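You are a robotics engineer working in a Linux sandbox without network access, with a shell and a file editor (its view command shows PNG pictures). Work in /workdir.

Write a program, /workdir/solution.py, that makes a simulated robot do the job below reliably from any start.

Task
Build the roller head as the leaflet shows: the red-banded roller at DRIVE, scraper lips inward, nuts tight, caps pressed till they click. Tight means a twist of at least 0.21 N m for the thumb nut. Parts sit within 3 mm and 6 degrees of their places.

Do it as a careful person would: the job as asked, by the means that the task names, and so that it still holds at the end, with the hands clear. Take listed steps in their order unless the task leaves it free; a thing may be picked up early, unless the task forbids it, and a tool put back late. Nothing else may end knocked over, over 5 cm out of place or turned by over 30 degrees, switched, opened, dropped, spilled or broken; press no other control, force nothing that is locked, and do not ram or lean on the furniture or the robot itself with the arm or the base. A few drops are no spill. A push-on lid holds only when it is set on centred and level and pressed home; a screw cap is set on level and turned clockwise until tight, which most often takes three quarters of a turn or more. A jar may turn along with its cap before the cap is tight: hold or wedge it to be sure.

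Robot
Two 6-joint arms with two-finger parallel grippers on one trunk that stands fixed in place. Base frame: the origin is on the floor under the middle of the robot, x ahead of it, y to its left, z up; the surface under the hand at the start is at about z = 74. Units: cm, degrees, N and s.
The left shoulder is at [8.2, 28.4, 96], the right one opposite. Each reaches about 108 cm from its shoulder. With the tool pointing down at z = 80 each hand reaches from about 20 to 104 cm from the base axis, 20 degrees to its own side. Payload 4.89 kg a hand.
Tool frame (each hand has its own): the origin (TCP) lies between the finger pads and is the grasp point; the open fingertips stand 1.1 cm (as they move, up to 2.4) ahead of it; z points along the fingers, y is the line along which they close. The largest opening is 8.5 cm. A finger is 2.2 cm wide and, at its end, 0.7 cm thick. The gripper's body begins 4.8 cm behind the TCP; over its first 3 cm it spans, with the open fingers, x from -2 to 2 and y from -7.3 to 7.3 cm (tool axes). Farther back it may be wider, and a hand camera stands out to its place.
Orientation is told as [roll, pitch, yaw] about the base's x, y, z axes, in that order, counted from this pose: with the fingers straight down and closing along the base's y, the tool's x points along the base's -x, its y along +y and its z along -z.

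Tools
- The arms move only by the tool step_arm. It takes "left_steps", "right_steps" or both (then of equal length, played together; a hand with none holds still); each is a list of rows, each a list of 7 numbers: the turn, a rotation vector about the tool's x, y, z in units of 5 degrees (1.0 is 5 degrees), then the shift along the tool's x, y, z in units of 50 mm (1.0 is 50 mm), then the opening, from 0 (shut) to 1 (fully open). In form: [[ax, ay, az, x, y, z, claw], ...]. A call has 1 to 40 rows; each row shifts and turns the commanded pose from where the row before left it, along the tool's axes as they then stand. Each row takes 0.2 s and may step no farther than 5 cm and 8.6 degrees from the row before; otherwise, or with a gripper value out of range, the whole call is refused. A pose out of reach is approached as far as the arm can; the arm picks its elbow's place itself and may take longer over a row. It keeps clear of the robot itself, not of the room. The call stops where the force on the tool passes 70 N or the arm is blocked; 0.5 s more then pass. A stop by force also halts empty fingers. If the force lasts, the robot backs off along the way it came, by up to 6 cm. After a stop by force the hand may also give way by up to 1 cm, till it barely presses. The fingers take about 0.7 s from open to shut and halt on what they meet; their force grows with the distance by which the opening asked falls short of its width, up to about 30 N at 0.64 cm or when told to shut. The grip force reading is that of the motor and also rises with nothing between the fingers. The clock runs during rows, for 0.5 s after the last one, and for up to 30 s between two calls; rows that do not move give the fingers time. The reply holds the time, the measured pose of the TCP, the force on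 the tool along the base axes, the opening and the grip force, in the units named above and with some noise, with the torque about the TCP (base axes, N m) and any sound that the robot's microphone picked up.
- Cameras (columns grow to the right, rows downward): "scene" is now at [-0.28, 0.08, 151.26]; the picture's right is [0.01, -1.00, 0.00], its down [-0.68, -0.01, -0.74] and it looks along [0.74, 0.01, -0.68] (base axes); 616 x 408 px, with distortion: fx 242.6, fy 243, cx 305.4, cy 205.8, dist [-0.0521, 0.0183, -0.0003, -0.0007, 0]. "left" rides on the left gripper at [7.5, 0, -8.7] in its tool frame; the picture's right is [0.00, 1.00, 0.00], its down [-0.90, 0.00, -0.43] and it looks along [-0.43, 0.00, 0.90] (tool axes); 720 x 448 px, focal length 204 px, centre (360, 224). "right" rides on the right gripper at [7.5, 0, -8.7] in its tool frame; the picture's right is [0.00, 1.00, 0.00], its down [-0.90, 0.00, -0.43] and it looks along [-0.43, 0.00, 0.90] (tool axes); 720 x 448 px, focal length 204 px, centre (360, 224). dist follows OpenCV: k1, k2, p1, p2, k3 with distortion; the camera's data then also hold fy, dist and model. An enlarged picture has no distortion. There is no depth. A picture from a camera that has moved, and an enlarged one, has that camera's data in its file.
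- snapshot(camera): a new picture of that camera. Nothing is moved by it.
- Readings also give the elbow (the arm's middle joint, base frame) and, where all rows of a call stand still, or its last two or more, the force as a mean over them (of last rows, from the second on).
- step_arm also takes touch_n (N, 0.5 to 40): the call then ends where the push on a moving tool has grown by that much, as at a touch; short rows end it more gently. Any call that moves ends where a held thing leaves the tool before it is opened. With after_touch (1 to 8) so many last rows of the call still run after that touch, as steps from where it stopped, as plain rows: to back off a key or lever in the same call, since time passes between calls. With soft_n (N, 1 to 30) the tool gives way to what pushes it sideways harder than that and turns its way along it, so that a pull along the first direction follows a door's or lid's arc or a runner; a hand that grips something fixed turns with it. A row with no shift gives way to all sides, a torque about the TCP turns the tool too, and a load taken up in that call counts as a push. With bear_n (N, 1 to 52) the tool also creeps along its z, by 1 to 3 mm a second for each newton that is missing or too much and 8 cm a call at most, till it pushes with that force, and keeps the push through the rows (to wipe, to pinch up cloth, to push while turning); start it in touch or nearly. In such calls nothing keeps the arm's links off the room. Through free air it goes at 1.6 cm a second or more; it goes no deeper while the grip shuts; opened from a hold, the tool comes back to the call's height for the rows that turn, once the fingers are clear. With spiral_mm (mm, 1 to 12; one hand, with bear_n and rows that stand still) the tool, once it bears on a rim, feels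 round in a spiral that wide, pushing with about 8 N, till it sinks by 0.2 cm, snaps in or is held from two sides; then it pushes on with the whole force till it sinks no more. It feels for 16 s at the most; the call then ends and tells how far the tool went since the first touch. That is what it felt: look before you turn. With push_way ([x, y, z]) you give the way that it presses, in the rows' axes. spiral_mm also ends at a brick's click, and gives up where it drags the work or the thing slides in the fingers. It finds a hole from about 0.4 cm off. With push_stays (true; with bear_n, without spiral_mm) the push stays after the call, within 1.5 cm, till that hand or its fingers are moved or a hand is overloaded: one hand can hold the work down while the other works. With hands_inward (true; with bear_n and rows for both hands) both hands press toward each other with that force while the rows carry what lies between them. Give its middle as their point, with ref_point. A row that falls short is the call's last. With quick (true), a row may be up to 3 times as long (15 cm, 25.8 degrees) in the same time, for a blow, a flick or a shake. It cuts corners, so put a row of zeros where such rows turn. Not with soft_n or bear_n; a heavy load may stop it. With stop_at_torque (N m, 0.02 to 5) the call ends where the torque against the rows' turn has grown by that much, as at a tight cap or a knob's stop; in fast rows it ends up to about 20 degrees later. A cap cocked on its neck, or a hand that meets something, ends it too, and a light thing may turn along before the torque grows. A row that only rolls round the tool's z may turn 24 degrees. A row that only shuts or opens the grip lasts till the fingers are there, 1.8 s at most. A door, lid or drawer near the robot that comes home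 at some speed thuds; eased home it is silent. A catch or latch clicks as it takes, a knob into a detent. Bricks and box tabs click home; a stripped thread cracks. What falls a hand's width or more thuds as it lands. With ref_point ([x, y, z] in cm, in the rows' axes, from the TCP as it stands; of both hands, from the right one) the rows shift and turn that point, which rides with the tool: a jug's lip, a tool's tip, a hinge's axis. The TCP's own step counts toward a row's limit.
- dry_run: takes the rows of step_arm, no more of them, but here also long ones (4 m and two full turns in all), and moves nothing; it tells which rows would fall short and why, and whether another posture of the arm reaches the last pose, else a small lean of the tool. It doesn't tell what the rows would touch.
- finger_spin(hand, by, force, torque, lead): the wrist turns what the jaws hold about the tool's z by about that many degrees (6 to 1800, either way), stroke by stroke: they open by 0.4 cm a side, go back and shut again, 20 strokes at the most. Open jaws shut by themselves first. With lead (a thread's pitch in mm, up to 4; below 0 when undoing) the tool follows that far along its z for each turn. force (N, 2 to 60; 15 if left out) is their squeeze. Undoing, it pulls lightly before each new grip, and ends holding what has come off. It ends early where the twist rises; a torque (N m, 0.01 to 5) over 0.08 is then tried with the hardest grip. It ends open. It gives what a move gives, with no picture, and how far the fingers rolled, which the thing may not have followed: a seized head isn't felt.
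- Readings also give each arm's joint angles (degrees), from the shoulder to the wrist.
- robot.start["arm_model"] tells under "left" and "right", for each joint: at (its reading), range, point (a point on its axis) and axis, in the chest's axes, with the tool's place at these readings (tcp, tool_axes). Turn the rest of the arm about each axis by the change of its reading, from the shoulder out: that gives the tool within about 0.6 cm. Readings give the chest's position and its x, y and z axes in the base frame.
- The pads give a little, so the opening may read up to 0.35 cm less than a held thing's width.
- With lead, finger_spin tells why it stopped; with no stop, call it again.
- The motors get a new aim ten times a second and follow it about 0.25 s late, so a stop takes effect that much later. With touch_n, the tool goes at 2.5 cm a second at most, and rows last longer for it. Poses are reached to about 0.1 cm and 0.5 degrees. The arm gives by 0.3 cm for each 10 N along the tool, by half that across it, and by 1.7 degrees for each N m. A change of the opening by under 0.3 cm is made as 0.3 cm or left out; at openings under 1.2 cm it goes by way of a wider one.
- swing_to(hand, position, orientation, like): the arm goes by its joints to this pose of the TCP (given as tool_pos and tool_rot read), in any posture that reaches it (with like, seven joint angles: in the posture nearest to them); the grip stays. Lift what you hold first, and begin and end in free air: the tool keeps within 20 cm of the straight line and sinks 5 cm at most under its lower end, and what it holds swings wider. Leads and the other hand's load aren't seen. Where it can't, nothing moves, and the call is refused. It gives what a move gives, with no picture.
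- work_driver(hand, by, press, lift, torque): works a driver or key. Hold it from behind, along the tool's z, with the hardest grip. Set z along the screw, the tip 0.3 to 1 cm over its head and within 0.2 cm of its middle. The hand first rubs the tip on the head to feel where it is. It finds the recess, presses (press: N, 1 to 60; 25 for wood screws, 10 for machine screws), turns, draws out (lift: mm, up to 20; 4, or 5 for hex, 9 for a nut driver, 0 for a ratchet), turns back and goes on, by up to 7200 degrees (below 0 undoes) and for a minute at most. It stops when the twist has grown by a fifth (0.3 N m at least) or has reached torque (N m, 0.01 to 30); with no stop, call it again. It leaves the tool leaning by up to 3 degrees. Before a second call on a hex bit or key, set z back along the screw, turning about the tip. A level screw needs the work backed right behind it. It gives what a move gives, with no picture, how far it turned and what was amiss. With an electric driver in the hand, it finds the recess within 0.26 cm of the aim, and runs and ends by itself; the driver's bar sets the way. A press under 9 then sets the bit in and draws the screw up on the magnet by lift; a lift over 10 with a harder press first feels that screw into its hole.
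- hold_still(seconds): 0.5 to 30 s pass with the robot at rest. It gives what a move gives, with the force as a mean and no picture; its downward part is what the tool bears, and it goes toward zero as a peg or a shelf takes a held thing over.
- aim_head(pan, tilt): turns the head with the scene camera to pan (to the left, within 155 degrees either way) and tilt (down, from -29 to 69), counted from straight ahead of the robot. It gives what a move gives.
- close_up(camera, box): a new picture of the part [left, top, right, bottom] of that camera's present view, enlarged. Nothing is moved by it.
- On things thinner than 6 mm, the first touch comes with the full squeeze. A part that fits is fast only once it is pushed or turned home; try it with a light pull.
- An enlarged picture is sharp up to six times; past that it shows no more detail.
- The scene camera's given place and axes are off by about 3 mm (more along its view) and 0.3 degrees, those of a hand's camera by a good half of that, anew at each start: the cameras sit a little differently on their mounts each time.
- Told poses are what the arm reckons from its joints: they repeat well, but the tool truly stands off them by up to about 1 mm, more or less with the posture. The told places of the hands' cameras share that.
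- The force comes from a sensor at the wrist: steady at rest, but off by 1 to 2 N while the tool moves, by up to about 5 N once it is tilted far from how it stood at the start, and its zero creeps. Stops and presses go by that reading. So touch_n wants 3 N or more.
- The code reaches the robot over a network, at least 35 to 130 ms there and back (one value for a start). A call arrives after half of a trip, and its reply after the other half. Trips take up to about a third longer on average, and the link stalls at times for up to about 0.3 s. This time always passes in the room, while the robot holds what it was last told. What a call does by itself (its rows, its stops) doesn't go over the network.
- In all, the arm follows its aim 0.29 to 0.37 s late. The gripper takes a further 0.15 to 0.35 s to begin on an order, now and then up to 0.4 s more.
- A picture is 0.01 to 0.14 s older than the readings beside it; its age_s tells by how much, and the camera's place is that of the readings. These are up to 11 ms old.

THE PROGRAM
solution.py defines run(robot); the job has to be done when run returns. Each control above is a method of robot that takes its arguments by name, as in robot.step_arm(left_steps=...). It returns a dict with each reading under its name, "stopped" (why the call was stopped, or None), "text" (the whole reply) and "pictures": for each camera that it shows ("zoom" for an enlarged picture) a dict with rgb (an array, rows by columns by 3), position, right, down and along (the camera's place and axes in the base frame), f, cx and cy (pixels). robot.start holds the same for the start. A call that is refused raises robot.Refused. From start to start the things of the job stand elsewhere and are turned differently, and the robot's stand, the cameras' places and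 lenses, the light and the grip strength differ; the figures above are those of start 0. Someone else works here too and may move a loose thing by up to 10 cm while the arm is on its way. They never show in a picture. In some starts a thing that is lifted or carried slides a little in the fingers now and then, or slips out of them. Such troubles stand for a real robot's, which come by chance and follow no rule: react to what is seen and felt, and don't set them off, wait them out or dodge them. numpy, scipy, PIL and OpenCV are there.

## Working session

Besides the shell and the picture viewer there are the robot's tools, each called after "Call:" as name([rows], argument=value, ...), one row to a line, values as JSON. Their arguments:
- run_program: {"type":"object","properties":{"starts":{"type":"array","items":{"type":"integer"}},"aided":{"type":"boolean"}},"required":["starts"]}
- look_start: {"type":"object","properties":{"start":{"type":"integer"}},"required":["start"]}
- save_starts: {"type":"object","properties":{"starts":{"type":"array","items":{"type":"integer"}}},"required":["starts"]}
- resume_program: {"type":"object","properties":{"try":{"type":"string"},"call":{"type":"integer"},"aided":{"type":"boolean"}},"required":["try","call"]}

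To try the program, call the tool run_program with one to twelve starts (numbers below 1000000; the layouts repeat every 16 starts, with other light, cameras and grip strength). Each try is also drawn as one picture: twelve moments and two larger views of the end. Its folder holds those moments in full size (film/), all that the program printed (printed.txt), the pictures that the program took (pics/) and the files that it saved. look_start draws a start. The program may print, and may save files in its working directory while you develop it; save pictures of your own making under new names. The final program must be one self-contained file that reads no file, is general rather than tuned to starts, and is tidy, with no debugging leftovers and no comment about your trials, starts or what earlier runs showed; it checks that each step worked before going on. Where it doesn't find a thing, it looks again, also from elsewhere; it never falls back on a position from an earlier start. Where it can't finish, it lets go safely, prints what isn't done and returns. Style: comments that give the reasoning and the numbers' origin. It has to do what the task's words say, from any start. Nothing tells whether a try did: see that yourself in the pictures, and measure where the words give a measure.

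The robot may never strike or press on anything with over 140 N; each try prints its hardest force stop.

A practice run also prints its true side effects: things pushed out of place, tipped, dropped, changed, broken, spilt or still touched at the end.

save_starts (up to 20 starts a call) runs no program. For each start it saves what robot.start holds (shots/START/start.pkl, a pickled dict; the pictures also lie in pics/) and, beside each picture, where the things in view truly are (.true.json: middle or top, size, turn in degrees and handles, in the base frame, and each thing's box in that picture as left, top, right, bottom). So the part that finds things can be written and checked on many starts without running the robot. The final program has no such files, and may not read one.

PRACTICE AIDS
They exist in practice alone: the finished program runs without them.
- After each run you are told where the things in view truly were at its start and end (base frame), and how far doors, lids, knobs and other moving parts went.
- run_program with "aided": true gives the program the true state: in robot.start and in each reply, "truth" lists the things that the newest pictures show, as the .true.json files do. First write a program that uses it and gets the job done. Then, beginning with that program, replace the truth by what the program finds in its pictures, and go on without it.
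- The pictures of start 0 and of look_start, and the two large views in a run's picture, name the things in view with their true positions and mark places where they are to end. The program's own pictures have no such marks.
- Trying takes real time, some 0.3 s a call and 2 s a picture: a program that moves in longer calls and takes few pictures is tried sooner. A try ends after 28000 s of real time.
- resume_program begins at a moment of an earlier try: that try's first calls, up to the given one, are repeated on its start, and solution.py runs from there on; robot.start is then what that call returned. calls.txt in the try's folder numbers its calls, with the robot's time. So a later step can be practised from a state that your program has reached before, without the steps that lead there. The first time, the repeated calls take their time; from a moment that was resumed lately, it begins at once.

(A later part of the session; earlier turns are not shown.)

Call:
run_program(starts=[32,33,34,36,44,46])

```text
start 32: the program ran to its end; ended at 1630 s after 868 calls; force stops 0; side effects: head cap0 is still touched; picture: runs/018_start32/film.png
truly, at the start (base frame, cm): roller head frame middle [83.6, 3.6, 81.3], turned -92.0 degrees; bronze bush middle [74.9, 47.8, 74.9], turned -94.0 degrees; bronze bush middle [76.9, 16.8, 74.9], turned -173.0 degrees; bronze bush middle [78.1, 38.8, 75.7], turned 80.0 degrees; bronze bush middle [69.4, 28.9, 74.9], turned -98.0 degrees; idle roller middle [90.1, 44.8, 82.3], turned 27.0 degrees; roller scraper middle [84.2, 39.6, 79.6], turned -90.0 degrees; nylon gear middle [70.9, 4.6, 74.7], turned 125.0 degrees; drive roller middle [101.7, 35.9, 82.2], turned 124.0 degrees; roller scraper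 middle [83.8, 34.2, 79.6], turned 28.0 degrees; nylon gear middle [85.2, -25.8, 75.5], turned -80.0 degrees; bearing plate middle [93.7, -24.5, 76.3], turned -90.0 degrees; chain sprocket middle [83.8, -44.3, 74.7], turned 35.0 degrees; thumb nut middle [78.7, -14.6, 75.6], turned -32.0 degrees; green shaft cap middle [68.8, -24.3, 74.7], turned 66.0 degrees; thumb nut middle [75.5, -5.0, 74.8], turned 2.0 degrees
truly, at the end (base frame, cm): roller head frame middle [83.6, 3.6, 81.3], turned -92.0 degrees; bronze bush middle [83.5, 1.0, 87.1], turned 174.0 degrees; bronze bush middle [83.7, 6.2, 76.1], turned 154.0 degrees; bronze bush middle [83.7, 6.2, 87.1], turned 33.0 degrees; bronze bush middle [83.5, 1.0, 76.1], turned -145.0 degrees; idle roller middle [83.7, 6.3, 82.9], turned -16.0 degrees; roller scraper middle [83.3, -3.5, 81.0], turned 88.0 degrees; nylon gear middle [83.7, 6.3, 88.7], turned 74.0 degrees; drive roller middle [83.5, 1.0, 83.6], turned 108.0 degrees; roller scraper middle [83.9, 10.7, 81.0], turned -92.0 degrees; nylon gear middle [83.5, 1.0, 88.7], turned 22.0 degrees; bearing plate middle [83.6, 3.6, 86.7], turned -92.0 degrees; chain sprocket middle [83.5, 1.0, 90.1], turned 107.0 degrees; thumb nut middle [83.2, -4.4, 88.0], turned 32.0 degrees; green shaft cap middle [48.3, 22.4, 139.5], turned 81.0 degrees; thumb nut middle [83.9, 11.6, 88.0], turned -39.0 degrees
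Trouble: the plate slipped out of the fingers.
Trouble: no way to take the plate.
Trouble: the plate has shifted in the fingers.
Trouble: the plate has shifted in the fingers.
Trouble: the robot refused a call (row 1 steps farther than a row can; nothing moved).
Trouble: the green cap has shifted in the fingers.
Trouble: the robot refused a call (row 1 steps farther than a row can; nothing moved).
Trouble: the green cap sits badly in the fingers.
Trouble: the green cap sits badly in the fingers.
Trouble: the green cap sits badly in the fingers.
Trouble: the green cap sits badly in the fingers.
Trouble: the green cap sits badly in the fingers.
Trouble: the green cap sits badly in the fingers.
Trouble: the green cap sits badly in the fingers.
Trouble: the green cap sits badly in the fingers.
Trouble: the green cap sits badly in the fingers.
Trouble: the green cap sits badly in the fingers.
Trouble: the green cap sits badly in the fingers.
Trouble: the green cap sits badly in the fingers.
Trouble: the green cap sits badly in the fingers.
Trouble: the green cap sits badly in the fingers.
Not done: green cap at the IDLE end.

start 33: the program ran to its end; ended at 1517 s after 838 calls; force stops 0; side effects: none; picture: runs/018_start33/film.png
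truly, at the start (base frame, cm): roller head frame middle [77.1, -2.5, 81.3], turned -168.0 degrees; bronze bush middle [68.7, 46.4, 74.9], turned 46.0 degrees; bronze bush middle [88.2, 44.3, 74.9], turned 21.0 degrees; bronze bush middle [85.1, 49.7, 74.9], turned -127.0 degrees; bronze bush middle [83.8, 18.6, 75.7], turned -75.0 degrees; idle roller middle [92.6, 45.1, 76.7], turned -14.0 degrees; roller scraper middle [78.6, 34.9, 79.6], turned 79.0 degrees; nylon gear middle [102.5, -34.0, 74.7], turned 97.0 degrees; drive roller middle [98.7, 27.7, 82.2], turned 30.0 degrees; roller scraper middle [80.0, 22.6, 79.6], turned -92.0 degrees; nylon gear middle [78.7, -30.0, 75.5], turned -90.0 degrees; bearing plate middle [88.7, -29.5, 76.3], turned -90.0 degrees; chain sprocket middle [64.4, -39.7, 74.7], turned -51.0 degrees; thumb nut middle [75.1, -12.7, 74.8], turned 138.0 degrees; green shaft cap middle [71.9, -29.3, 75.5], turned -45.0 degrees; thumb nut middle [65.8, -28.3, 74.8], turned 56.0 degrees
truly, at the end (base frame, cm): roller head frame middle [77.1, -2.6, 81.3], turned -169.0 degrees; bronze bush middle [79.6, -2.1, 76.1], turned -2.0 degrees; bronze bush middle [74.6, -3.1, 87.1], turned -11.0 degrees; bronze bush middle [79.6, -2.1, 87.1], turned -160.0 degrees; idle roller middle [79.6, -2.1, 82.9], turned -49.0 degrees; roller scraper middle [84.1, -1.1, 81.0], turned -169.0 degrees; nylon gear middle [74.6, -3.1, 88.7], turned 106.0 degrees; drive roller middle [74.6, -3.1, 83.6], turned 13.0 degrees; roller scraper middle [70.1, -4.0, 81.0], turned 11.0 degrees; nylon gear middle [79.6, -2.0, 88.7], turned -50.0 degrees; bearing plate middle [77.1, -2.6, 86.7], turned 11.0 degrees; chain sprocket middle [74.6, -3.1, 90.1], turned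 -78.0 degrees; thumb nut middle [69.3, -4.1, 88.0], turned 93.0 degrees; green shaft cap middle [79.6, -2.1, 90.2], turned -34.0 degrees; thumb nut middle [85.0, -1.0, 88.0], turned 86.0 degrees; red shaft cap middle [74.6, -3.1, 91.6], turned -90.0 degrees
Trouble: no free way for the arm.
Trouble: the nut at the IDLE end is not tight.
Trouble: the nut at the IDLE end is not tight.
Trouble: the nut at the IDLE end is not tight.
The roller head is built.

start 34: the program ran to its end; ended at 704 s after 462 calls; force stops 0; side effects: none; picture: runs/018_start34/film.png
truly, at the start (base frame, cm): roller head frame middle [76.6, 0.1, 81.3], turned 151.0 degrees; bronze bush middle [77.2, 37.0, 75.7], turned -96.0 degrees; bronze bush middle [98.4, 30.7, 74.9], turned -111.0 degrees; bronze bush middle [76.4, 21.1, 75.7], turned -143.0 degrees; bronze bush middle [64.2, 32.9, 74.9], turned 7.0 degrees; idle roller middle [95.7, 41.6, 81.5], turned -109.0 degrees; roller scraper middle [79.3, 44.4, 78.8], turned 22.0 degrees; nylon gear middle [89.3, -51.1, 74.7], turned 154.0 degrees; drive roller middle [97.2, 15.6, 76.5], turned -173.0 degrees; roller scraper middle [75.7, 31.3, 79.6], turned 89.0 degrees; nylon gear middle [78.2, -34.4, 75.5], turned -11.0 degrees; bearing plate middle [88.7, -29.5, 76.3], turned -90.0 degrees; chain sprocket middle [69.5, -40.0, 75.5], turned 9.0 degrees; thumb nut middle [72.8, -12.2, 74.8], turned 37.0 degrees; green shaft cap middle [64.0, -30.7, 74.7], turned 102.0 degrees; thumb nut middle [62.6, -22.7, 74.8], turned -53.0 degrees
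truly, at the end (base frame, cm): roller head frame middle [76.6, 0.1, 81.3], turned 151.0 degrees; bronze bush middle [77.2, 37.0, 75.7], turned -96.0 degrees; bronze bush middle [98.4, 30.7, 74.9], turned -111.0 degrees; bronze bush middle [74.3, 1.3, 76.1], turned -171.0 degrees; bronze bush middle [78.9, -1.2, 76.1], turned 27.0 degrees; idle roller middle [95.7, 41.6, 81.5], turned -109.0 degrees; roller scraper middle [79.3, 44.4, 78.8], turned 22.0 degrees; nylon gear middle [89.3, -51.1, 74.7], turned 154.0 degrees; drive roller middle [82.4, 9.8, 76.5], turned 90.0 degrees; roller scraper middle [75.7, 31.3, 79.6], turned 89.0 degrees; nylon gear middle [78.2, -34.4, 75.5], turned -11.0 degrees; bearing plate middle [88.7, -29.5, 76.3], turned -90.0 degrees; chain sprocket middle [69.5, -40.0, 75.5], turned 9.0 degrees; thumb nut middle [72.8, -12.2, 74.8], turned 37.0 degrees; green shaft cap middle [64.0, -30.7, 74.7], turned 102.0 degrees; thumb nut middle [62.6, -22.7, 74.8], turned -53.0 degrees
Trouble: the drive roller is no longer where it was.
Trouble: the drive roller is no longer where it was.
Trouble: the drive roller is no longer where it was.
Trouble: the drive roller is no longer where it was.
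Trouble: the drive roller is no longer where it was.
Trouble: the drive roller is no longer where it was.
Trouble: the drive roller is no longer where it was.
Trouble: the drive roller is no longer where it was.
Trouble: the drive roller is no longer where it was.
Trouble: the drive roller is no longer where it was.
Trouble: the drive roller is no longer where it was.
Trouble: the drive roller is no longer where it was.
Trouble: the drive roller is no longer where it was.
Trouble: the drive roller is no longer where it was.
Trouble: the drive roller is no longer where it was.
Trouble: the drive roller is no longer where it was.
Not done: drive roller at the DRIVE end, idle roller at the IDLE end, scraper at the DRIVE end, scraper at the IDLE end, plate, bush at the DRIVE end, bush at the IDLE end, nut at the DRIVE end, nut at the IDLE end, gear at the IDLE end, gear at the DRIVE end, sprocket at the DRIVE end, red cap at the DRIVE end, green cap at the IDLE end.

start 36: the program ran to its end; ended at 1532 s after 894 calls; force stops 0; side effects: none; picture: runs/018_start36/film.png
truly, at the start (base frame, cm): roller head frame middle [82.3, -7.7, 81.3], turned 0.0 degrees; bronze bush middle [67.2, -5.7, 74.9], turned 14.0 degrees; bronze bush middle [66.2, 0.8, 74.9], turned 10.0 degrees; bronze bush middle [89.2, 2.9, 74.9], turned 155.0 degrees; bronze bush middle [86.9, 30.9, 75.7], turned -68.0 degrees; idle roller middle [96.8, 20.7, 81.5], turned -135.0 degrees; roller scraper middle [78.5, 28.9, 79.6], turned -113.0 degrees; nylon gear middle [85.7, -18.2, 74.7], turned 115.0 degrees; drive roller middle [89.2, 13.5, 83.2], turned -90.0 degrees; roller scraper middle [81.1, 13.4, 79.6], turned 128.0 degrees; nylon gear middle [78.7,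 -40.0, 75.5], turned -90.0 degrees; bearing plate middle [88.7, -39.5, 76.3], turned -90.0 degrees; chain sprocket middle [67.6, -18.4, 74.7], turned 58.0 degrees; thumb nut middle [63.4, -26.4, 74.8], turned -128.0 degrees; green shaft cap middle [68.3, -45.6, 75.5], turned -73.0 degrees; thumb nut middle [64.4, -38.8, 74.8], turned -113.0 degrees
truly, at the end (base frame, cm): roller head frame middle [82.3, -7.7, 81.3], turned 0.0 degrees; bronze bush middle [79.6, -7.7, 76.1], turned 14.0 degrees; bronze bush middle [84.8, -7.7, 76.1], turned 27.0 degrees; bronze bush middle [79.6, -7.7, 87.1], turned 156.0 degrees; idle roller middle [79.6, -7.7, 82.9], turned -151.0 degrees; roller scraper middle [89.4, -7.7, 81.0], turned -178.0 degrees; nylon gear middle [79.7, -7.7, 88.7], turned 118.0 degrees; drive roller middle [84.8, -7.7, 83.6], turned -106.0 degrees; roller scraper middle [75.1, -7.7, 81.0], turned 0.0 degrees; nylon gear middle [84.8, -7.7, 88.7], turned -16.0 degrees; bearing plate middle [82.2, -7.7, 86.7], turned 0.0 degrees; chain sprocket middle [84.8, -7.7, 90.1], turned 74.0 degrees; thumb nut middle [74.3, -7.7, 88.0], turned -139.0 degrees; green shaft cap middle [79.6, -7.7, 90.2], turned -45.0 degrees; thumb nut middle [90.3, -7.7, 88.0], turned -90.0 degrees; red shaft cap middle [84.8, -7.7, 91.6], turned 129.0 degrees
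Trouble: the nut at the DRIVE end is not tight.
Trouble: the nut at the DRIVE end is not tight.
Trouble: no free way for the arm.
The roller head is built.

start 44: the program ran to its end; ended at 989 s after 617 calls; force stops 0; side effects: none; picture: runs/018_start44/film.png
truly, at the start (base frame, cm): roller head frame middle [84.5, 7.9, 81.3], turned -158.0 degrees; bronze bush middle [72.7, 21.0, 74.9], turned -154.0 degrees; bronze bush middle [96.2, 56.1, 74.9], turned -113.0 degrees; bronze bush middle [69.7, 28.8, 74.9], turned 69.0 degrees; bronze bush middle [78.6, 57.8, 74.9], turned 67.0 degrees; idle roller middle [101.5, 43.8, 81.5], turned 81.0 degrees; roller scraper middle [90.3, 56.4, 75.9], turned -13.0 degrees; nylon gear middle [101.4, -22.7, 75.1], turned -96.0 degrees; drive roller middle [94.8, 28.6, 83.0], turned -26.0 degrees; roller scraper middle [87.7, 39.8, 79.6], turned -4.0 degrees; nylon gear middle [81.4, -22.8, 75.5], turned 115.0 degrees; bearing plate middle [93.7, -19.5, 76.3], turned -90.0 degrees; chain sprocket middle [83.7, -12.5, 75.5], turned 34.0 degrees; thumb nut middle [69.7, -1.1, 74.8], turned 49.0 degrees; green shaft cap middle [70.4, -24.4, 74.7], turned -46.0 degrees; thumb nut middle [71.4, -19.8, 75.1], turned 161.0 degrees
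truly, at the end (base frame, cm): roller head frame middle [84.5, 7.9, 81.3], turned -158.0 degrees; bronze bush middle [82.0, 6.9, 76.1], turned 154.0 degrees; bronze bush middle [96.2, 56.1, 74.9], turned -113.0 degrees; bronze bush middle [86.9, 8.9, 76.1], turned 46.0 degrees; bronze bush middle [78.6, 57.8, 74.9], turned 67.0 degrees; idle roller middle [100.5, 43.8, 81.5], turned 118.0 degrees; roller scraper middle [90.3, 56.4, 75.9], turned -13.0 degrees; nylon gear middle [101.4, -22.7, 75.1], turned -96.0 degrees; drive roller middle [82.0, 6.9, 83.6], turned -38.0 degrees; roller scraper middle [87.7, 39.8, 79.6], turned -4.0 degrees; nylon gear middle [81.4, -22.8, 75.5], turned 115.0 degrees; bearing plate middle [93.7, -19.5, 76.3], turned -90.0 degrees; chain sprocket middle [83.7, -12.5, 75.5], turned 34.0 degrees; thumb nut middle [69.7, -1.1, 74.8], turned 49.0 degrees; green shaft cap middle [70.4, -24.4, 74.7], turned -46.0 degrees; thumb nut middle [71.4, -19.8, 75.1], turned 161.0 degrees
Trouble: the bush is no longer where it was.
Trouble: no free way for the arm.
Trouble: no free way for the arm.
Trouble: no free way for the arm.
Trouble: no free way for the arm.
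Trouble: no free way for the arm.
Trouble: no free way for the arm.
Trouble: no free way for the arm.
Trouble: no free way for the arm.
Trouble: no free way for the arm.
Trouble: no free way for the arm.
Trouble: no free way for the arm.
Trouble: no free way for the arm.
Trouble: no free way for the arm.
Trouble: no free way for the arm.
Trouble: no free way for the arm.
Trouble: no free way for the arm.
Not done: idle roller at the IDLE end, scraper at the DRIVE end, scraper at the IDLE end, plate, bush at the DRIVE end, bush at the IDLE end, nut at the DRIVE end, nut at the IDLE end, gear at the IDLE end, gear at the DRIVE end, sprocket at the DRIVE end, red cap at the DRIVE end, green cap at the IDLE end.

start 46: the program ran to its end; ended at 1296 s after 721 calls; force stops 0; side effects: none; picture: runs/018_start46/film.png
truly, at the start (base frame, cm): roller head frame middle [81.6, -0.6, 81.3], turned -178.0 degrees; bronze bush middle [90.7, 37.3, 74.9], turned -160.0 degrees; bronze bush middle [81.6, 37.8, 74.9], turned -76.0 degrees; bronze bush middle [77.2, -13.5, 74.9], turned -155.0 degrees; bronze bush middle [96.2, -9.6, 74.9], turned 62.0 degrees; idle roller middle [102.6, 28.3, 81.5], turned -75.0 degrees; roller scraper middle [81.1, 30.3, 79.6], turned -103.0 degrees; nylon gear middle [79.0, -55.0, 74.7], turned -127.0 degrees; drive roller middle [89.3, 11.7, 83.0], turned 109.0 degrees; roller scraper middle [85.4, 18.9, 79.6], turned -81.0 degrees; nylon gear middle [83.7, -35.0, 75.5], turned -90.0 degrees; bearing plate middle [93.7, -34.5, 76.3], turned -90.0 degrees; chain sprocket middle [91.5, -17.2, 74.7], turned 159.0 degrees; thumb nut middle [68.7, -9.1, 74.8], turned -118.0 degrees; green shaft cap middle [70.9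, -38.0, 74.9], turned 55.0 degrees; thumb nut middle [68.0, -33.8, 74.8], turned 66.0 degrees
truly, at the end (base frame, cm): roller head frame middle [81.6, -0.6, 81.3], turned -178.0 degrees; bronze bush middle [84.2, -0.5, 87.1], turned 122.0 degrees; bronze bush middle [79.0, -0.6, 87.1], turned -103.0 degrees; bronze bush middle [79.1, -0.6, 76.1], turned -137.0 degrees; idle roller middle [84.2, -0.5, 82.9], turned -73.0 degrees; roller scraper middle [88.7, -0.4, 81.0], turned -178.0 degrees; nylon gear middle [79.0, -55.0, 74.7], turned -127.0 degrees; drive roller middle [79.0, -0.6, 83.6], turned 92.0 degrees; roller scraper middle [74.6, -0.8, 81.0], turned 2.0 degrees; nylon gear middle [83.7, -35.0, 75.5], turned -90.0 degrees; bearing plate middle [81.6, -0.5, 86.7], turned -178.0 degrees; chain sprocket middle [91.5, -17.2, 74.7], turned 159.0 degrees; thumb nut middle [73.6, -0.8, 88.0], turned -131.0 degrees; green shaft cap middle [70.9, -38.0, 74.9], turned 55.0 degrees; thumb nut middle [89.6, -0.3, 88.4], turned -44.0 degrees; red shaft cap middle [75.2, -43.2, 75.5], turned -90.0 degrees
Trouble: the frame has moved.
Trouble: the robot refused a call (row 1 steps farther than a row can; nothing moved).
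Trouble: the nut at the IDLE end is not tight.
Trouble: the frame is not where the head saw it.
Trouble: no free way for the arm.
Trouble: the frame is not where the head saw it.
Trouble: the frame is not where the head saw it.
Trouble: the frame is not where the head saw it.
CRASH kage.joints(poses))
                               ~~~~~~~~~~~~~~~~~~~^^^^^^^
  File "solution.py", line 135, in joints
    along, closing = poses[..., :3, 2], poses[..., :3, 1]
                     ~~~~~^^^^^^^^^^^^
IndexError: too many indices for array: array is 0-dimensional, but 2 were indexed
```

```bash
cd /workdir; ls; wc -l src/*.py; cat dev/lg.sh; cat dev/build.sh
```

```text
__pycache__
dev
pics
runs
shots
solution.py
src
start0
   102 src/a_geom.py
    78 src/b_kin.py
   175 src/c_shape.py
   208 src/d_parts.py
   188 src/e_view.py
    79 src/f_body.py
   117 src/g_bench.py
   232 src/h_arm.py
    41 src/i_head.py
   274 src/j_find.py
   172 src/k_eyes.py
   335 src/l_plan.py
    54 src/m_seats.py
   376 src/n_work.py
  2431 total
#!/bin/bash
# lg.sh RUNGLOB [grep -v patterns...] : compact log
d=$(ls -d /workdir/runs/$1* | tail -1); shift
sed -n '/MOVE/,$p' $d/log.txt | grep -v -e review -e ' share .* worth' "$@" | sed -E 's/ c[0-9]+\]/]/; s/ +/ /g; s/\[ /[/g; s/ \]/]/g' | cut -c1-200
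#!/bin/bash
# build.sh final | build.sh [extra files after src, e.g. experiments]
cd /workdir
if [ "$1" = final ]; then cat src/*.py | grep -v -e '^ *LOG(' -e '# DEV$' > solution.py
else cat src/*.py "$@" dev/rec.py > solution.py; fi
python -m py_compile solution.py && wc -l solution.py
```

```bash
cd /workdir; cat src/a_geom.py src/g_bench.py src/h_arm.py
```

```text
import contextlib
import functools
import itertools
import re

import cv2
import numpy as np
from scipy.spatial.transform import Rotation

# ---------------------------------------------------------------------------
# Poses: 4 x 4 matrices in cm, angles in degrees
# ---------------------------------------------------------------------------

X, Y, Z = np.eye(3)
HANDS = ("left", "right")
DOWN = np.diag([-1.0, 1.0, -1.0, 1.0])  # the tool's axes at roll, pitch, yaw 0


def unit(v):
    v = np.asarray(v, float)
    return v / np.maximum(np.linalg.norm(v, axis=-1, keepdims=True), 1e-12)


def shift(*v):
    pose = np.eye(4)
    pose[:3, 3] = v[0] if len(v) == 1 else v
    return pose


def turn(axis, degrees=None):
    """A turn about the origin: axis and angle, or one rotation vector in degrees."""
    vector = np.asarray(axis, float) if degrees is None else unit(axis) * degrees
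    pose = np.eye(4)
    pose[:3, :3] = cv2.Rodrigues(np.radians(vector))[0]
    return pose


def turn_about(point, axis, degrees=None):
    return shift(point) @ turn(axis, degrees) @ shift(-np.asarray(point))


def turn_onto(a, b):
    """The shortest turn that takes direction a to direction b."""
    a, b = unit(a), unit(b)
    axis = np.cross(a, b)
    if np.linalg.norm(axis) < 1e-9:
        axis = np.cross(a, X if abs(a[0]) < 0.9 else Y)
    return turn(axis, angle_between(a, b))


def inverse(pose):
    out = np.eye(4)
    out[:3, :3] = pose[:3, :3].T
    out[:3, 3] = -pose[:3, :3].T @ pose[:3, 3]
    return out


def apply(pose, points):
    return np.asarray(points, float) @ pose[:3, :3].T + pose[:3, 3]


def placed(pose, position):
    out = pose.copy()
    out[:3, 3] = position
    return out


def turn_vector(pose):
    return np.degrees(Rotation.from_matrix(pose[:3, :3]).as_rotvec())


def angle_between(a, b):
    return np.degrees(np.arccos(np.clip(unit(a) @ unit(b), -1, 1)))


def bearing(v):
    return np.degrees(np.arctan2(v[1], v[0]))


def wrap(angle, period=360.0):
    return (angle + period / 2) % period - period / 2


def gap(a, b):
    """Distance and angle between two poses."""
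    return np.linalg.norm(a[:3, 3] - b[:3, 3]), np.linalg.norm(turn_vector(inverse(a) @ b))


def between(a, b, step=4.5, swing=8.0):
    """Evenly spaced poses after a, up to and with b."""
    distance, angle = gap(a, b)
    count = int(max(1, np.ceil(distance / step - 1e-6), np.ceil(angle / swing - 1e-6)))
    vector = turn_vector(inverse(a) @ b)
    return [placed(a @ turn(vector * k), a[:3, 3] + k * (b[:3, 3] - a[:3, 3]))
            for k in np.arange(1, count + 1) / count]


def circle(count):
    angles = 2 * np.pi * np.arange(count) / count
    return np.stack([np.cos(angles), np.sin(angles), 0 * angles], 1)


# ---------------------------------------------------------------------------
# What stands where
# ---------------------------------------------------------------------------

TABLE = 74.0  # the task's figure; the hand cameras refine it
AMPLE = 4.0  # gaps wider than this are not told apart


class Trouble(Exception):
    """Something did not work; it may be tried again."""

    weight = 1  # how much of a step's patience it uses up


class Dropped(Trouble):
    """A part has slipped out of the fingers."""


class Missing(Trouble):
    """A thing was looked for everywhere in vain."""

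    weight = 7


class Thing:
    def __init__(self, kind, pose, inspected=False):
        self.kind, self.pose = kind, pose
        self.inspected = inspected  # seen from near by a hand camera since it last moved
        self.built = self.held = False

    @property
    def loose(self):
        return self.kind in PARTS and not self.built and not self.held

    @property
    def margin(self):
        """The berth that it is given: its place may be off, and what is tall topples at a touch."""
        if self.built or self.kind is FRAME:
            return 0.0
        tall = self.loose and np.ptp(self.hull()[:, 2]) > 8
        return (0.1 if self.inspected or self.kind in FIXTURES else 0.5) + 0.6 * tall

    @property
    def middle(self):
        return apply(self.pose, self.kind.middle)

    @property
    def tilt(self):
        return angle_between(self.pose[:3, 2], Z)

    def hull(self):
        return apply(self.pose, self.kind.hull)

    def gaps(self, balls):
        """For each row of balls, the least distance to this thing."""
        hull = self.hull()
        near = np.ones(balls.shape[:-1], bool)
        for axis, (low, high) in enumerate(zip(hull.min(0), hull.max(0))):
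            near &= abs(balls[..., axis] - (low + high) / 2) - balls[..., 3] < (high - low) / 2 + AMPLE
        gaps = np.full(near.shape, AMPLE, np.float32)
        if near.any():
            close = balls[near]
            gaps[near] = self.kind.shape.distance(apply(inverse(self.pose), close[:, :3])) - close[:, 3]
        return np.minimum(gaps.min(-1), AMPLE)


class Bench:
    """The table with the frame, the parts, and the fixtures that must only be kept clear of."""

    def __init__(self):
        self.height = TABLE
        self.outline = None  # the table top's corners
        self.things = []

    def all(self, *kinds):
        return [thing for thing in self.things if thing.kind in kinds]

    @property
    def frame(self):
        if not self.all(FRAME):
            raise Trouble("the frame is not to be seen")
        return self.all(FRAME)[0]

    def inside(self, point):
        """How far a point lies inside the table's edge."""
        return cv2.pointPolygonTest(self.outline, (float(point[0]), float(point[1])), True)

    def floor(self, kind, point):
        """The height on which a thing of this kind would rest at a point."""
        for mat in self.all(*MATS) if kind not in FIXTURES else ():
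            if abs(apply(inverse(mat.pose), point)[:2]).max() < 12.8:
                return self.height + MAT_TOP + (kind is PLATE and mat.kind is PLATE_MAT)  # on its rails
        return self.height

    def ledges(self):
        """The built things on which a dropped part may come to lie, the upper first."""
        return [plate for plate in self.all(PLATE) if plate.built] + self.all(FRAME)

    def gaps(self, balls, without=()):
        """Gaps between rows of balls and the table, then each thing near them."""
        gaps = [np.minimum((balls[..., 2] - balls[..., 3]).min(-1) - self.height, AMPLE)]
        flat = balls.reshape(-1, 4)
        low, high = (flat[:, :3] - flat[:, 3:]).min(0), (flat[:, :3] + flat[:, 3:]).max(0)
        for thing in self.things:
            hull = thing.hull()
            if thing not in without and (hull.min(0) < high + AMPLE).all() and (hull.max(0) > low - AMPLE).all():
                gaps.append(thing.gaps(balls) - thing.margin)
        return np.array(gaps)

    def move_frame(self, pose):
        """Takes a better pose for the frame; all that is built goes along."""
        change = pose @ inverse(self.frame.pose)
        for thing in self.things:
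            if thing.built or thing.kind is FRAME:
                thing.pose = change @ thing.pose


# ---------------------------------------------------------------------------
# Moving an arm
# ---------------------------------------------------------------------------

def tool_pose(reply, hand):
    pose = shift(reply[f"{hand}_tool_pos"])
    pose[:3, :3] = Rotation.from_euler("xyz", reply[f"{hand}_tool_rot"], degrees=True).as_matrix()
    return pose @ DOWN


class Link:
    """The robot, the newest readings that it gave, and all that it has heard."""

    def __init__(self, robot):
        self.robot, self.reply, self.sounds = robot, dict(robot.start), []

    def call(self, control, **arguments):
        try:
            reply = getattr(self.robot, control)(**arguments)
        except self.robot.Refused as refusal:
            raise Trouble(f"the robot refused a call ({refusal})") from refusal
        self.sounds += re.findall(r"[a-z]+", str(reply.get("heard", "")))
        if "heard" in reply: LOG("  HEARD", reply["heard"])  # DEV
        if "t" in reply:  # pictures come without readings
            self.reply = reply
        return reply


class Arm:
    """One arm with its gripper and camera.

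    Rows count from the commanded pose, so that is kept in aim.  load is the thing in the
    fingers, grasp its pose in the tool's axes, and origin where it was taken from.
    """

    GRAIN = np.repeat([0.1, 0.5], 3)  # the motors take their aim in such steps (cm, degrees)

    def __init__(self, link, hand, bench):
        self.link, self.hand, self.bench = link, hand, bench
        self.linkage = Linkage(hand, link.robot.start)
        self.aim, self.claw = self.pose, FULL_OPENING
        self.load = self.grasp = self.origin = None
        self.lens = LENS
        # Beside the robot and short of the table, where the head camera sees past the arm.
        self.rest = placed(DOWN, [42, 56 * self.linkage.side, bench.height + 30])

    @property
    def pose(self):
        return tool_pose(self.link.reply, self.hand)

    @property
    def opening(self):
        return self.link.reply[f"{self.hand}_opening"]

    @property
    def force(self):
        """In the base's axes; the mean, if the last call ended on still rows."""
        return np.array(self.link.reply.get(f"{self.hand}_mean force") or self.link.reply[f"{self.hand}_contact_force"])

    @property
    def torque(self):
        return np.array(self.link.reply[f"{self.hand}_ft_torque"])

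    def follow(self, poses, **options):
        """Goes through these poses, one a row; False if the robot stopped short."""
        for first in range(0, len(poses), 40):
            way = [self.aim, *poses[first:first + 40]]
            steps = [inverse(a) @ b for a, b in zip(way, way[1:])]
            rows = [[*turn_vector(step) / 5, *step[:3, 3] / 5, self.claw / FULL_OPENING] for step in steps]
            reply = self.link.call("step_arm", **{f"{self.hand}_steps": np.array(rows).tolist()}, **options)
            self.aim = way[-1]
            if reply["stopped"] and "the row's line" in reply["stopped"]:  # a touch: the aim stays on the way
                self.aim = min((pose for pair in zip(way, way[1:]) for pose in between(*pair, 0.03, 0.15)),
                               key=lambda pose: np.linalg.norm(difference(pose, self.pose) / self.GRAIN))
            elif reply["stopped"] or "bear_n" in options or "soft_n" in options:
                self.aim = self.pose
            if self.load:
                self.load.pose = self.pose @ self.grasp
                self.check_load(reply["stopped"] or "")
            if reply["stopped"]:
                if "as much as was asked" not in reply["stopped"]: LOG("  STOP", reply["stopped"])  # DEV
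                return False
        return True

    def check_load(self, stop):
        if "left the tool" in stop:
            self.wait(4)  # the fingers close if it is really gone
        elif self.opening < 0.25:
            thing, self.load = self.load, None
            thing.held = thing.inspected = False
            thing.pose = shift((self.bench.floor(thing.kind, thing.middle) - thing.hull()[:, 2].min()) * Z) @ thing.pose
            raise Dropped(f"the {thing.kind.name} slipped out of the fingers")

    def line(self, goal, step=4.5, swing=8.0, **options):
        return self.follow(between(self.aim, goal, step, swing), **options)

    def settle(self, goal):
        """Goes to a nearby pose in free air, as closely as the motors' steps allow."""
        for _ in range(3):
            self.follow(between(self.aim, goal) + [goal] * 3)
            error = difference(self.pose, goal)
            LOG("      settle", error * [10, 10, 10, 1, 1, 1])
            error[abs(error) < 0.62 * self.GRAIN] = 0
            if not error.any():
                return
            self.aim = nudged(self.aim, error)
        self.follow([goal] * 3)

    def wait(self, rows=2):
        self.follow([self.aim] * rows)

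    def open_to(self, opening, wait=True):
        """Without wait, the fingers go there during the next move."""
        self.claw = float(np.clip(opening, 0, FULL_OPENING))
        if wait:
            self.wait(1)

    def take(self, thing):
        self.load, self.grasp, self.origin = thing, inverse(self.pose) @ thing.pose, thing.pose
        thing.held = True

    @property
    def hold(self):
        return Hold(self.load.kind, inverse(self.grasp), self.opening)

    def withdraw(self, hold):
        """Lets go, and draws the fingers back the way they point."""
        if self.load:
            self.load.held, self.load = False, None
        self.open_to(hold.opening)
        back = self.aim @ shift(0, 0, -hold.standoff)
        self.follow(between(self.aim, back, 1.0) + [back] * 3)

    def escape(self):
        """Goes gently upward, away from whatever went wrong below."""
        higher = None if self.parked else self.raised(self.aim, 8)
        if higher is not None:
            self.line(higher, 0.5, touch_n=20)

    def reaches(self, poses):
        return self.linkage.usable(self.linkage.joints(poses))

    def gaps(self, poses, openings=None, without=()):
        """The bench's gaps to this arm and its load at each pose, with an opening for each."""
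        poses = np.asarray(poses)
        openings = np.broadcast_to(round(self.opening, 1) if openings is None else openings, len(poses))
        balls = [carried(poses, np.array([hand_balls(opening) for opening in openings])),
                 arm_balls(self.linkage, np.nan_to_num(self.linkage.joints(poses)))]
        if self.load and self.load not in without:
            balls.append(carried(poses @ self.grasp, points_as_balls(self.load.kind.skin)))
        return self.bench.gaps(np.concatenate(balls, 1), [*without, self.load])

    def room(self, poses):
        """The least gap at each pose, with the fingers and the load as they are."""
        return self.gaps(poses).min(0)

    def raised(self, pose, rise):
        """That pose higher up, drawn toward the shoulder as far as the reach demands."""
        inward = unit((self.linkage.base - pose[:3, 3]) * [1, 1, 0])
        poses = np.array([shift(rise * Z + draw * inward) @ pose for draw in np.arange(0, 16, 0.5)])
        usable = self.reaches(poses)
        return poses[usable.argmax()] if usable.any() else None

    def sweep(self, a, b):
        """Poses from a to b as the joints turn evenly, which never leaves their range."""
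        ends = self.linkage.joints([a, b])
        count = 1
        while True:
            poses = list(self.linkage.frames(np.linspace(*ends, count + 1))[0][1:-1]) + [b]
            worst = max(max(distance / 4.5, angle / 8) for distance, angle in map(gap, [a] + poses, poses))
            if worst <= 1:
                return poses
            count = max(count + 1, int(count * worst))

    def route(self, goal):
        """The lowest way up, across and down that keeps 3 cm off everything between its ends."""
        if not self.reaches(goal):
            raise Trouble("a pose is out of reach")
        start, best = self.aim, (-np.inf, None)
        ends = self.room([start, goal]) - 0.3
        rises = (0, 3, 6, 10, 15, 21)
        for up, down in sorted(itertools.product(rises, rises), key=sum):
            a = self.raised(start, up) if up else start
            b = self.raised(goal, down)
            if a is None or b is None or np.isnan(self.linkage.joints(a)).any():
                continue
            # The arm lags behind its aim; a still row at each corner keeps it from cutting it.
            legs = [between(start, a) + [a] if up else [], self.sweep(a, b),
                    [b] + between(b, goal) if down else []]
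            poses = [pose for leg in legs for pose in leg]
            dense = np.array([pose for pair in zip([start] + poses, poses) for pose in between(*pair, 1.5)])
            away = np.linalg.norm(dense[:, None, :3, 3] - np.array([start, goal])[:, :3, 3], axis=-1)
            spare = (self.room(dense) - np.minimum((ends + 0.2 * away).min(1), 3.0)).min()
            if spare >= 0:
                return poses
            best = max(best, (spare, poses), key=lambda pair: pair[0])
        if best[0] < -0.4:
            raise Trouble("no free way for the arm")
        return best[1]

    def travel(self, goal):
        """Goes to a pose round everything known, and comes to rest there."""
        if not self.follow(self.route(goal) + [goal] * 3):
            raise Trouble("the arm was stopped on its way")

    @property
    def parked(self):
        return gap(self.aim, self.rest)[0] < 1

    def park(self):
        if not self.parked:
            self.travel(self.rest)

    def view(self, pose):
        """The whole field of the hand camera with the tool at a pose."""
        base = self.link.robot.start["pictures"][self.hand]
        return View(base["rgb"], pose @ self.lens, base["f"], (base["cx"], base["cy"]),
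                    [(finger_shape(round(self.opening, 1)), pose @ SIDEWAYS)])

    def look(self, points, margin=1.0):
        """A close-up from the hand camera of these points and margin cm round them."""
        whole = self.view(self.pose)
        pixels = np.clip(whole.project(points), 0, whole.size)
        span = np.ptp(pixels, axis=0) + 2 * margin * whole.scale(np.mean(points, 0))
        half = whole.size / 2 * np.clip((span / whole.size).max(), 1 / 6, 1)
        middle = np.clip((pixels.min(0) + pixels.max(0)) / 2, half, whole.size - half)
        box = np.r_[middle - half, middle + half].tolist()
        picture = self.link.call("close_up", camera=self.hand, box=box)["pictures"]["zoom"]
        return View(picture["rgb"], whole.pose, picture["f"],
                    (picture["cx"] - 0.5, picture["cy"] - 0.5), whole.blockers)
```

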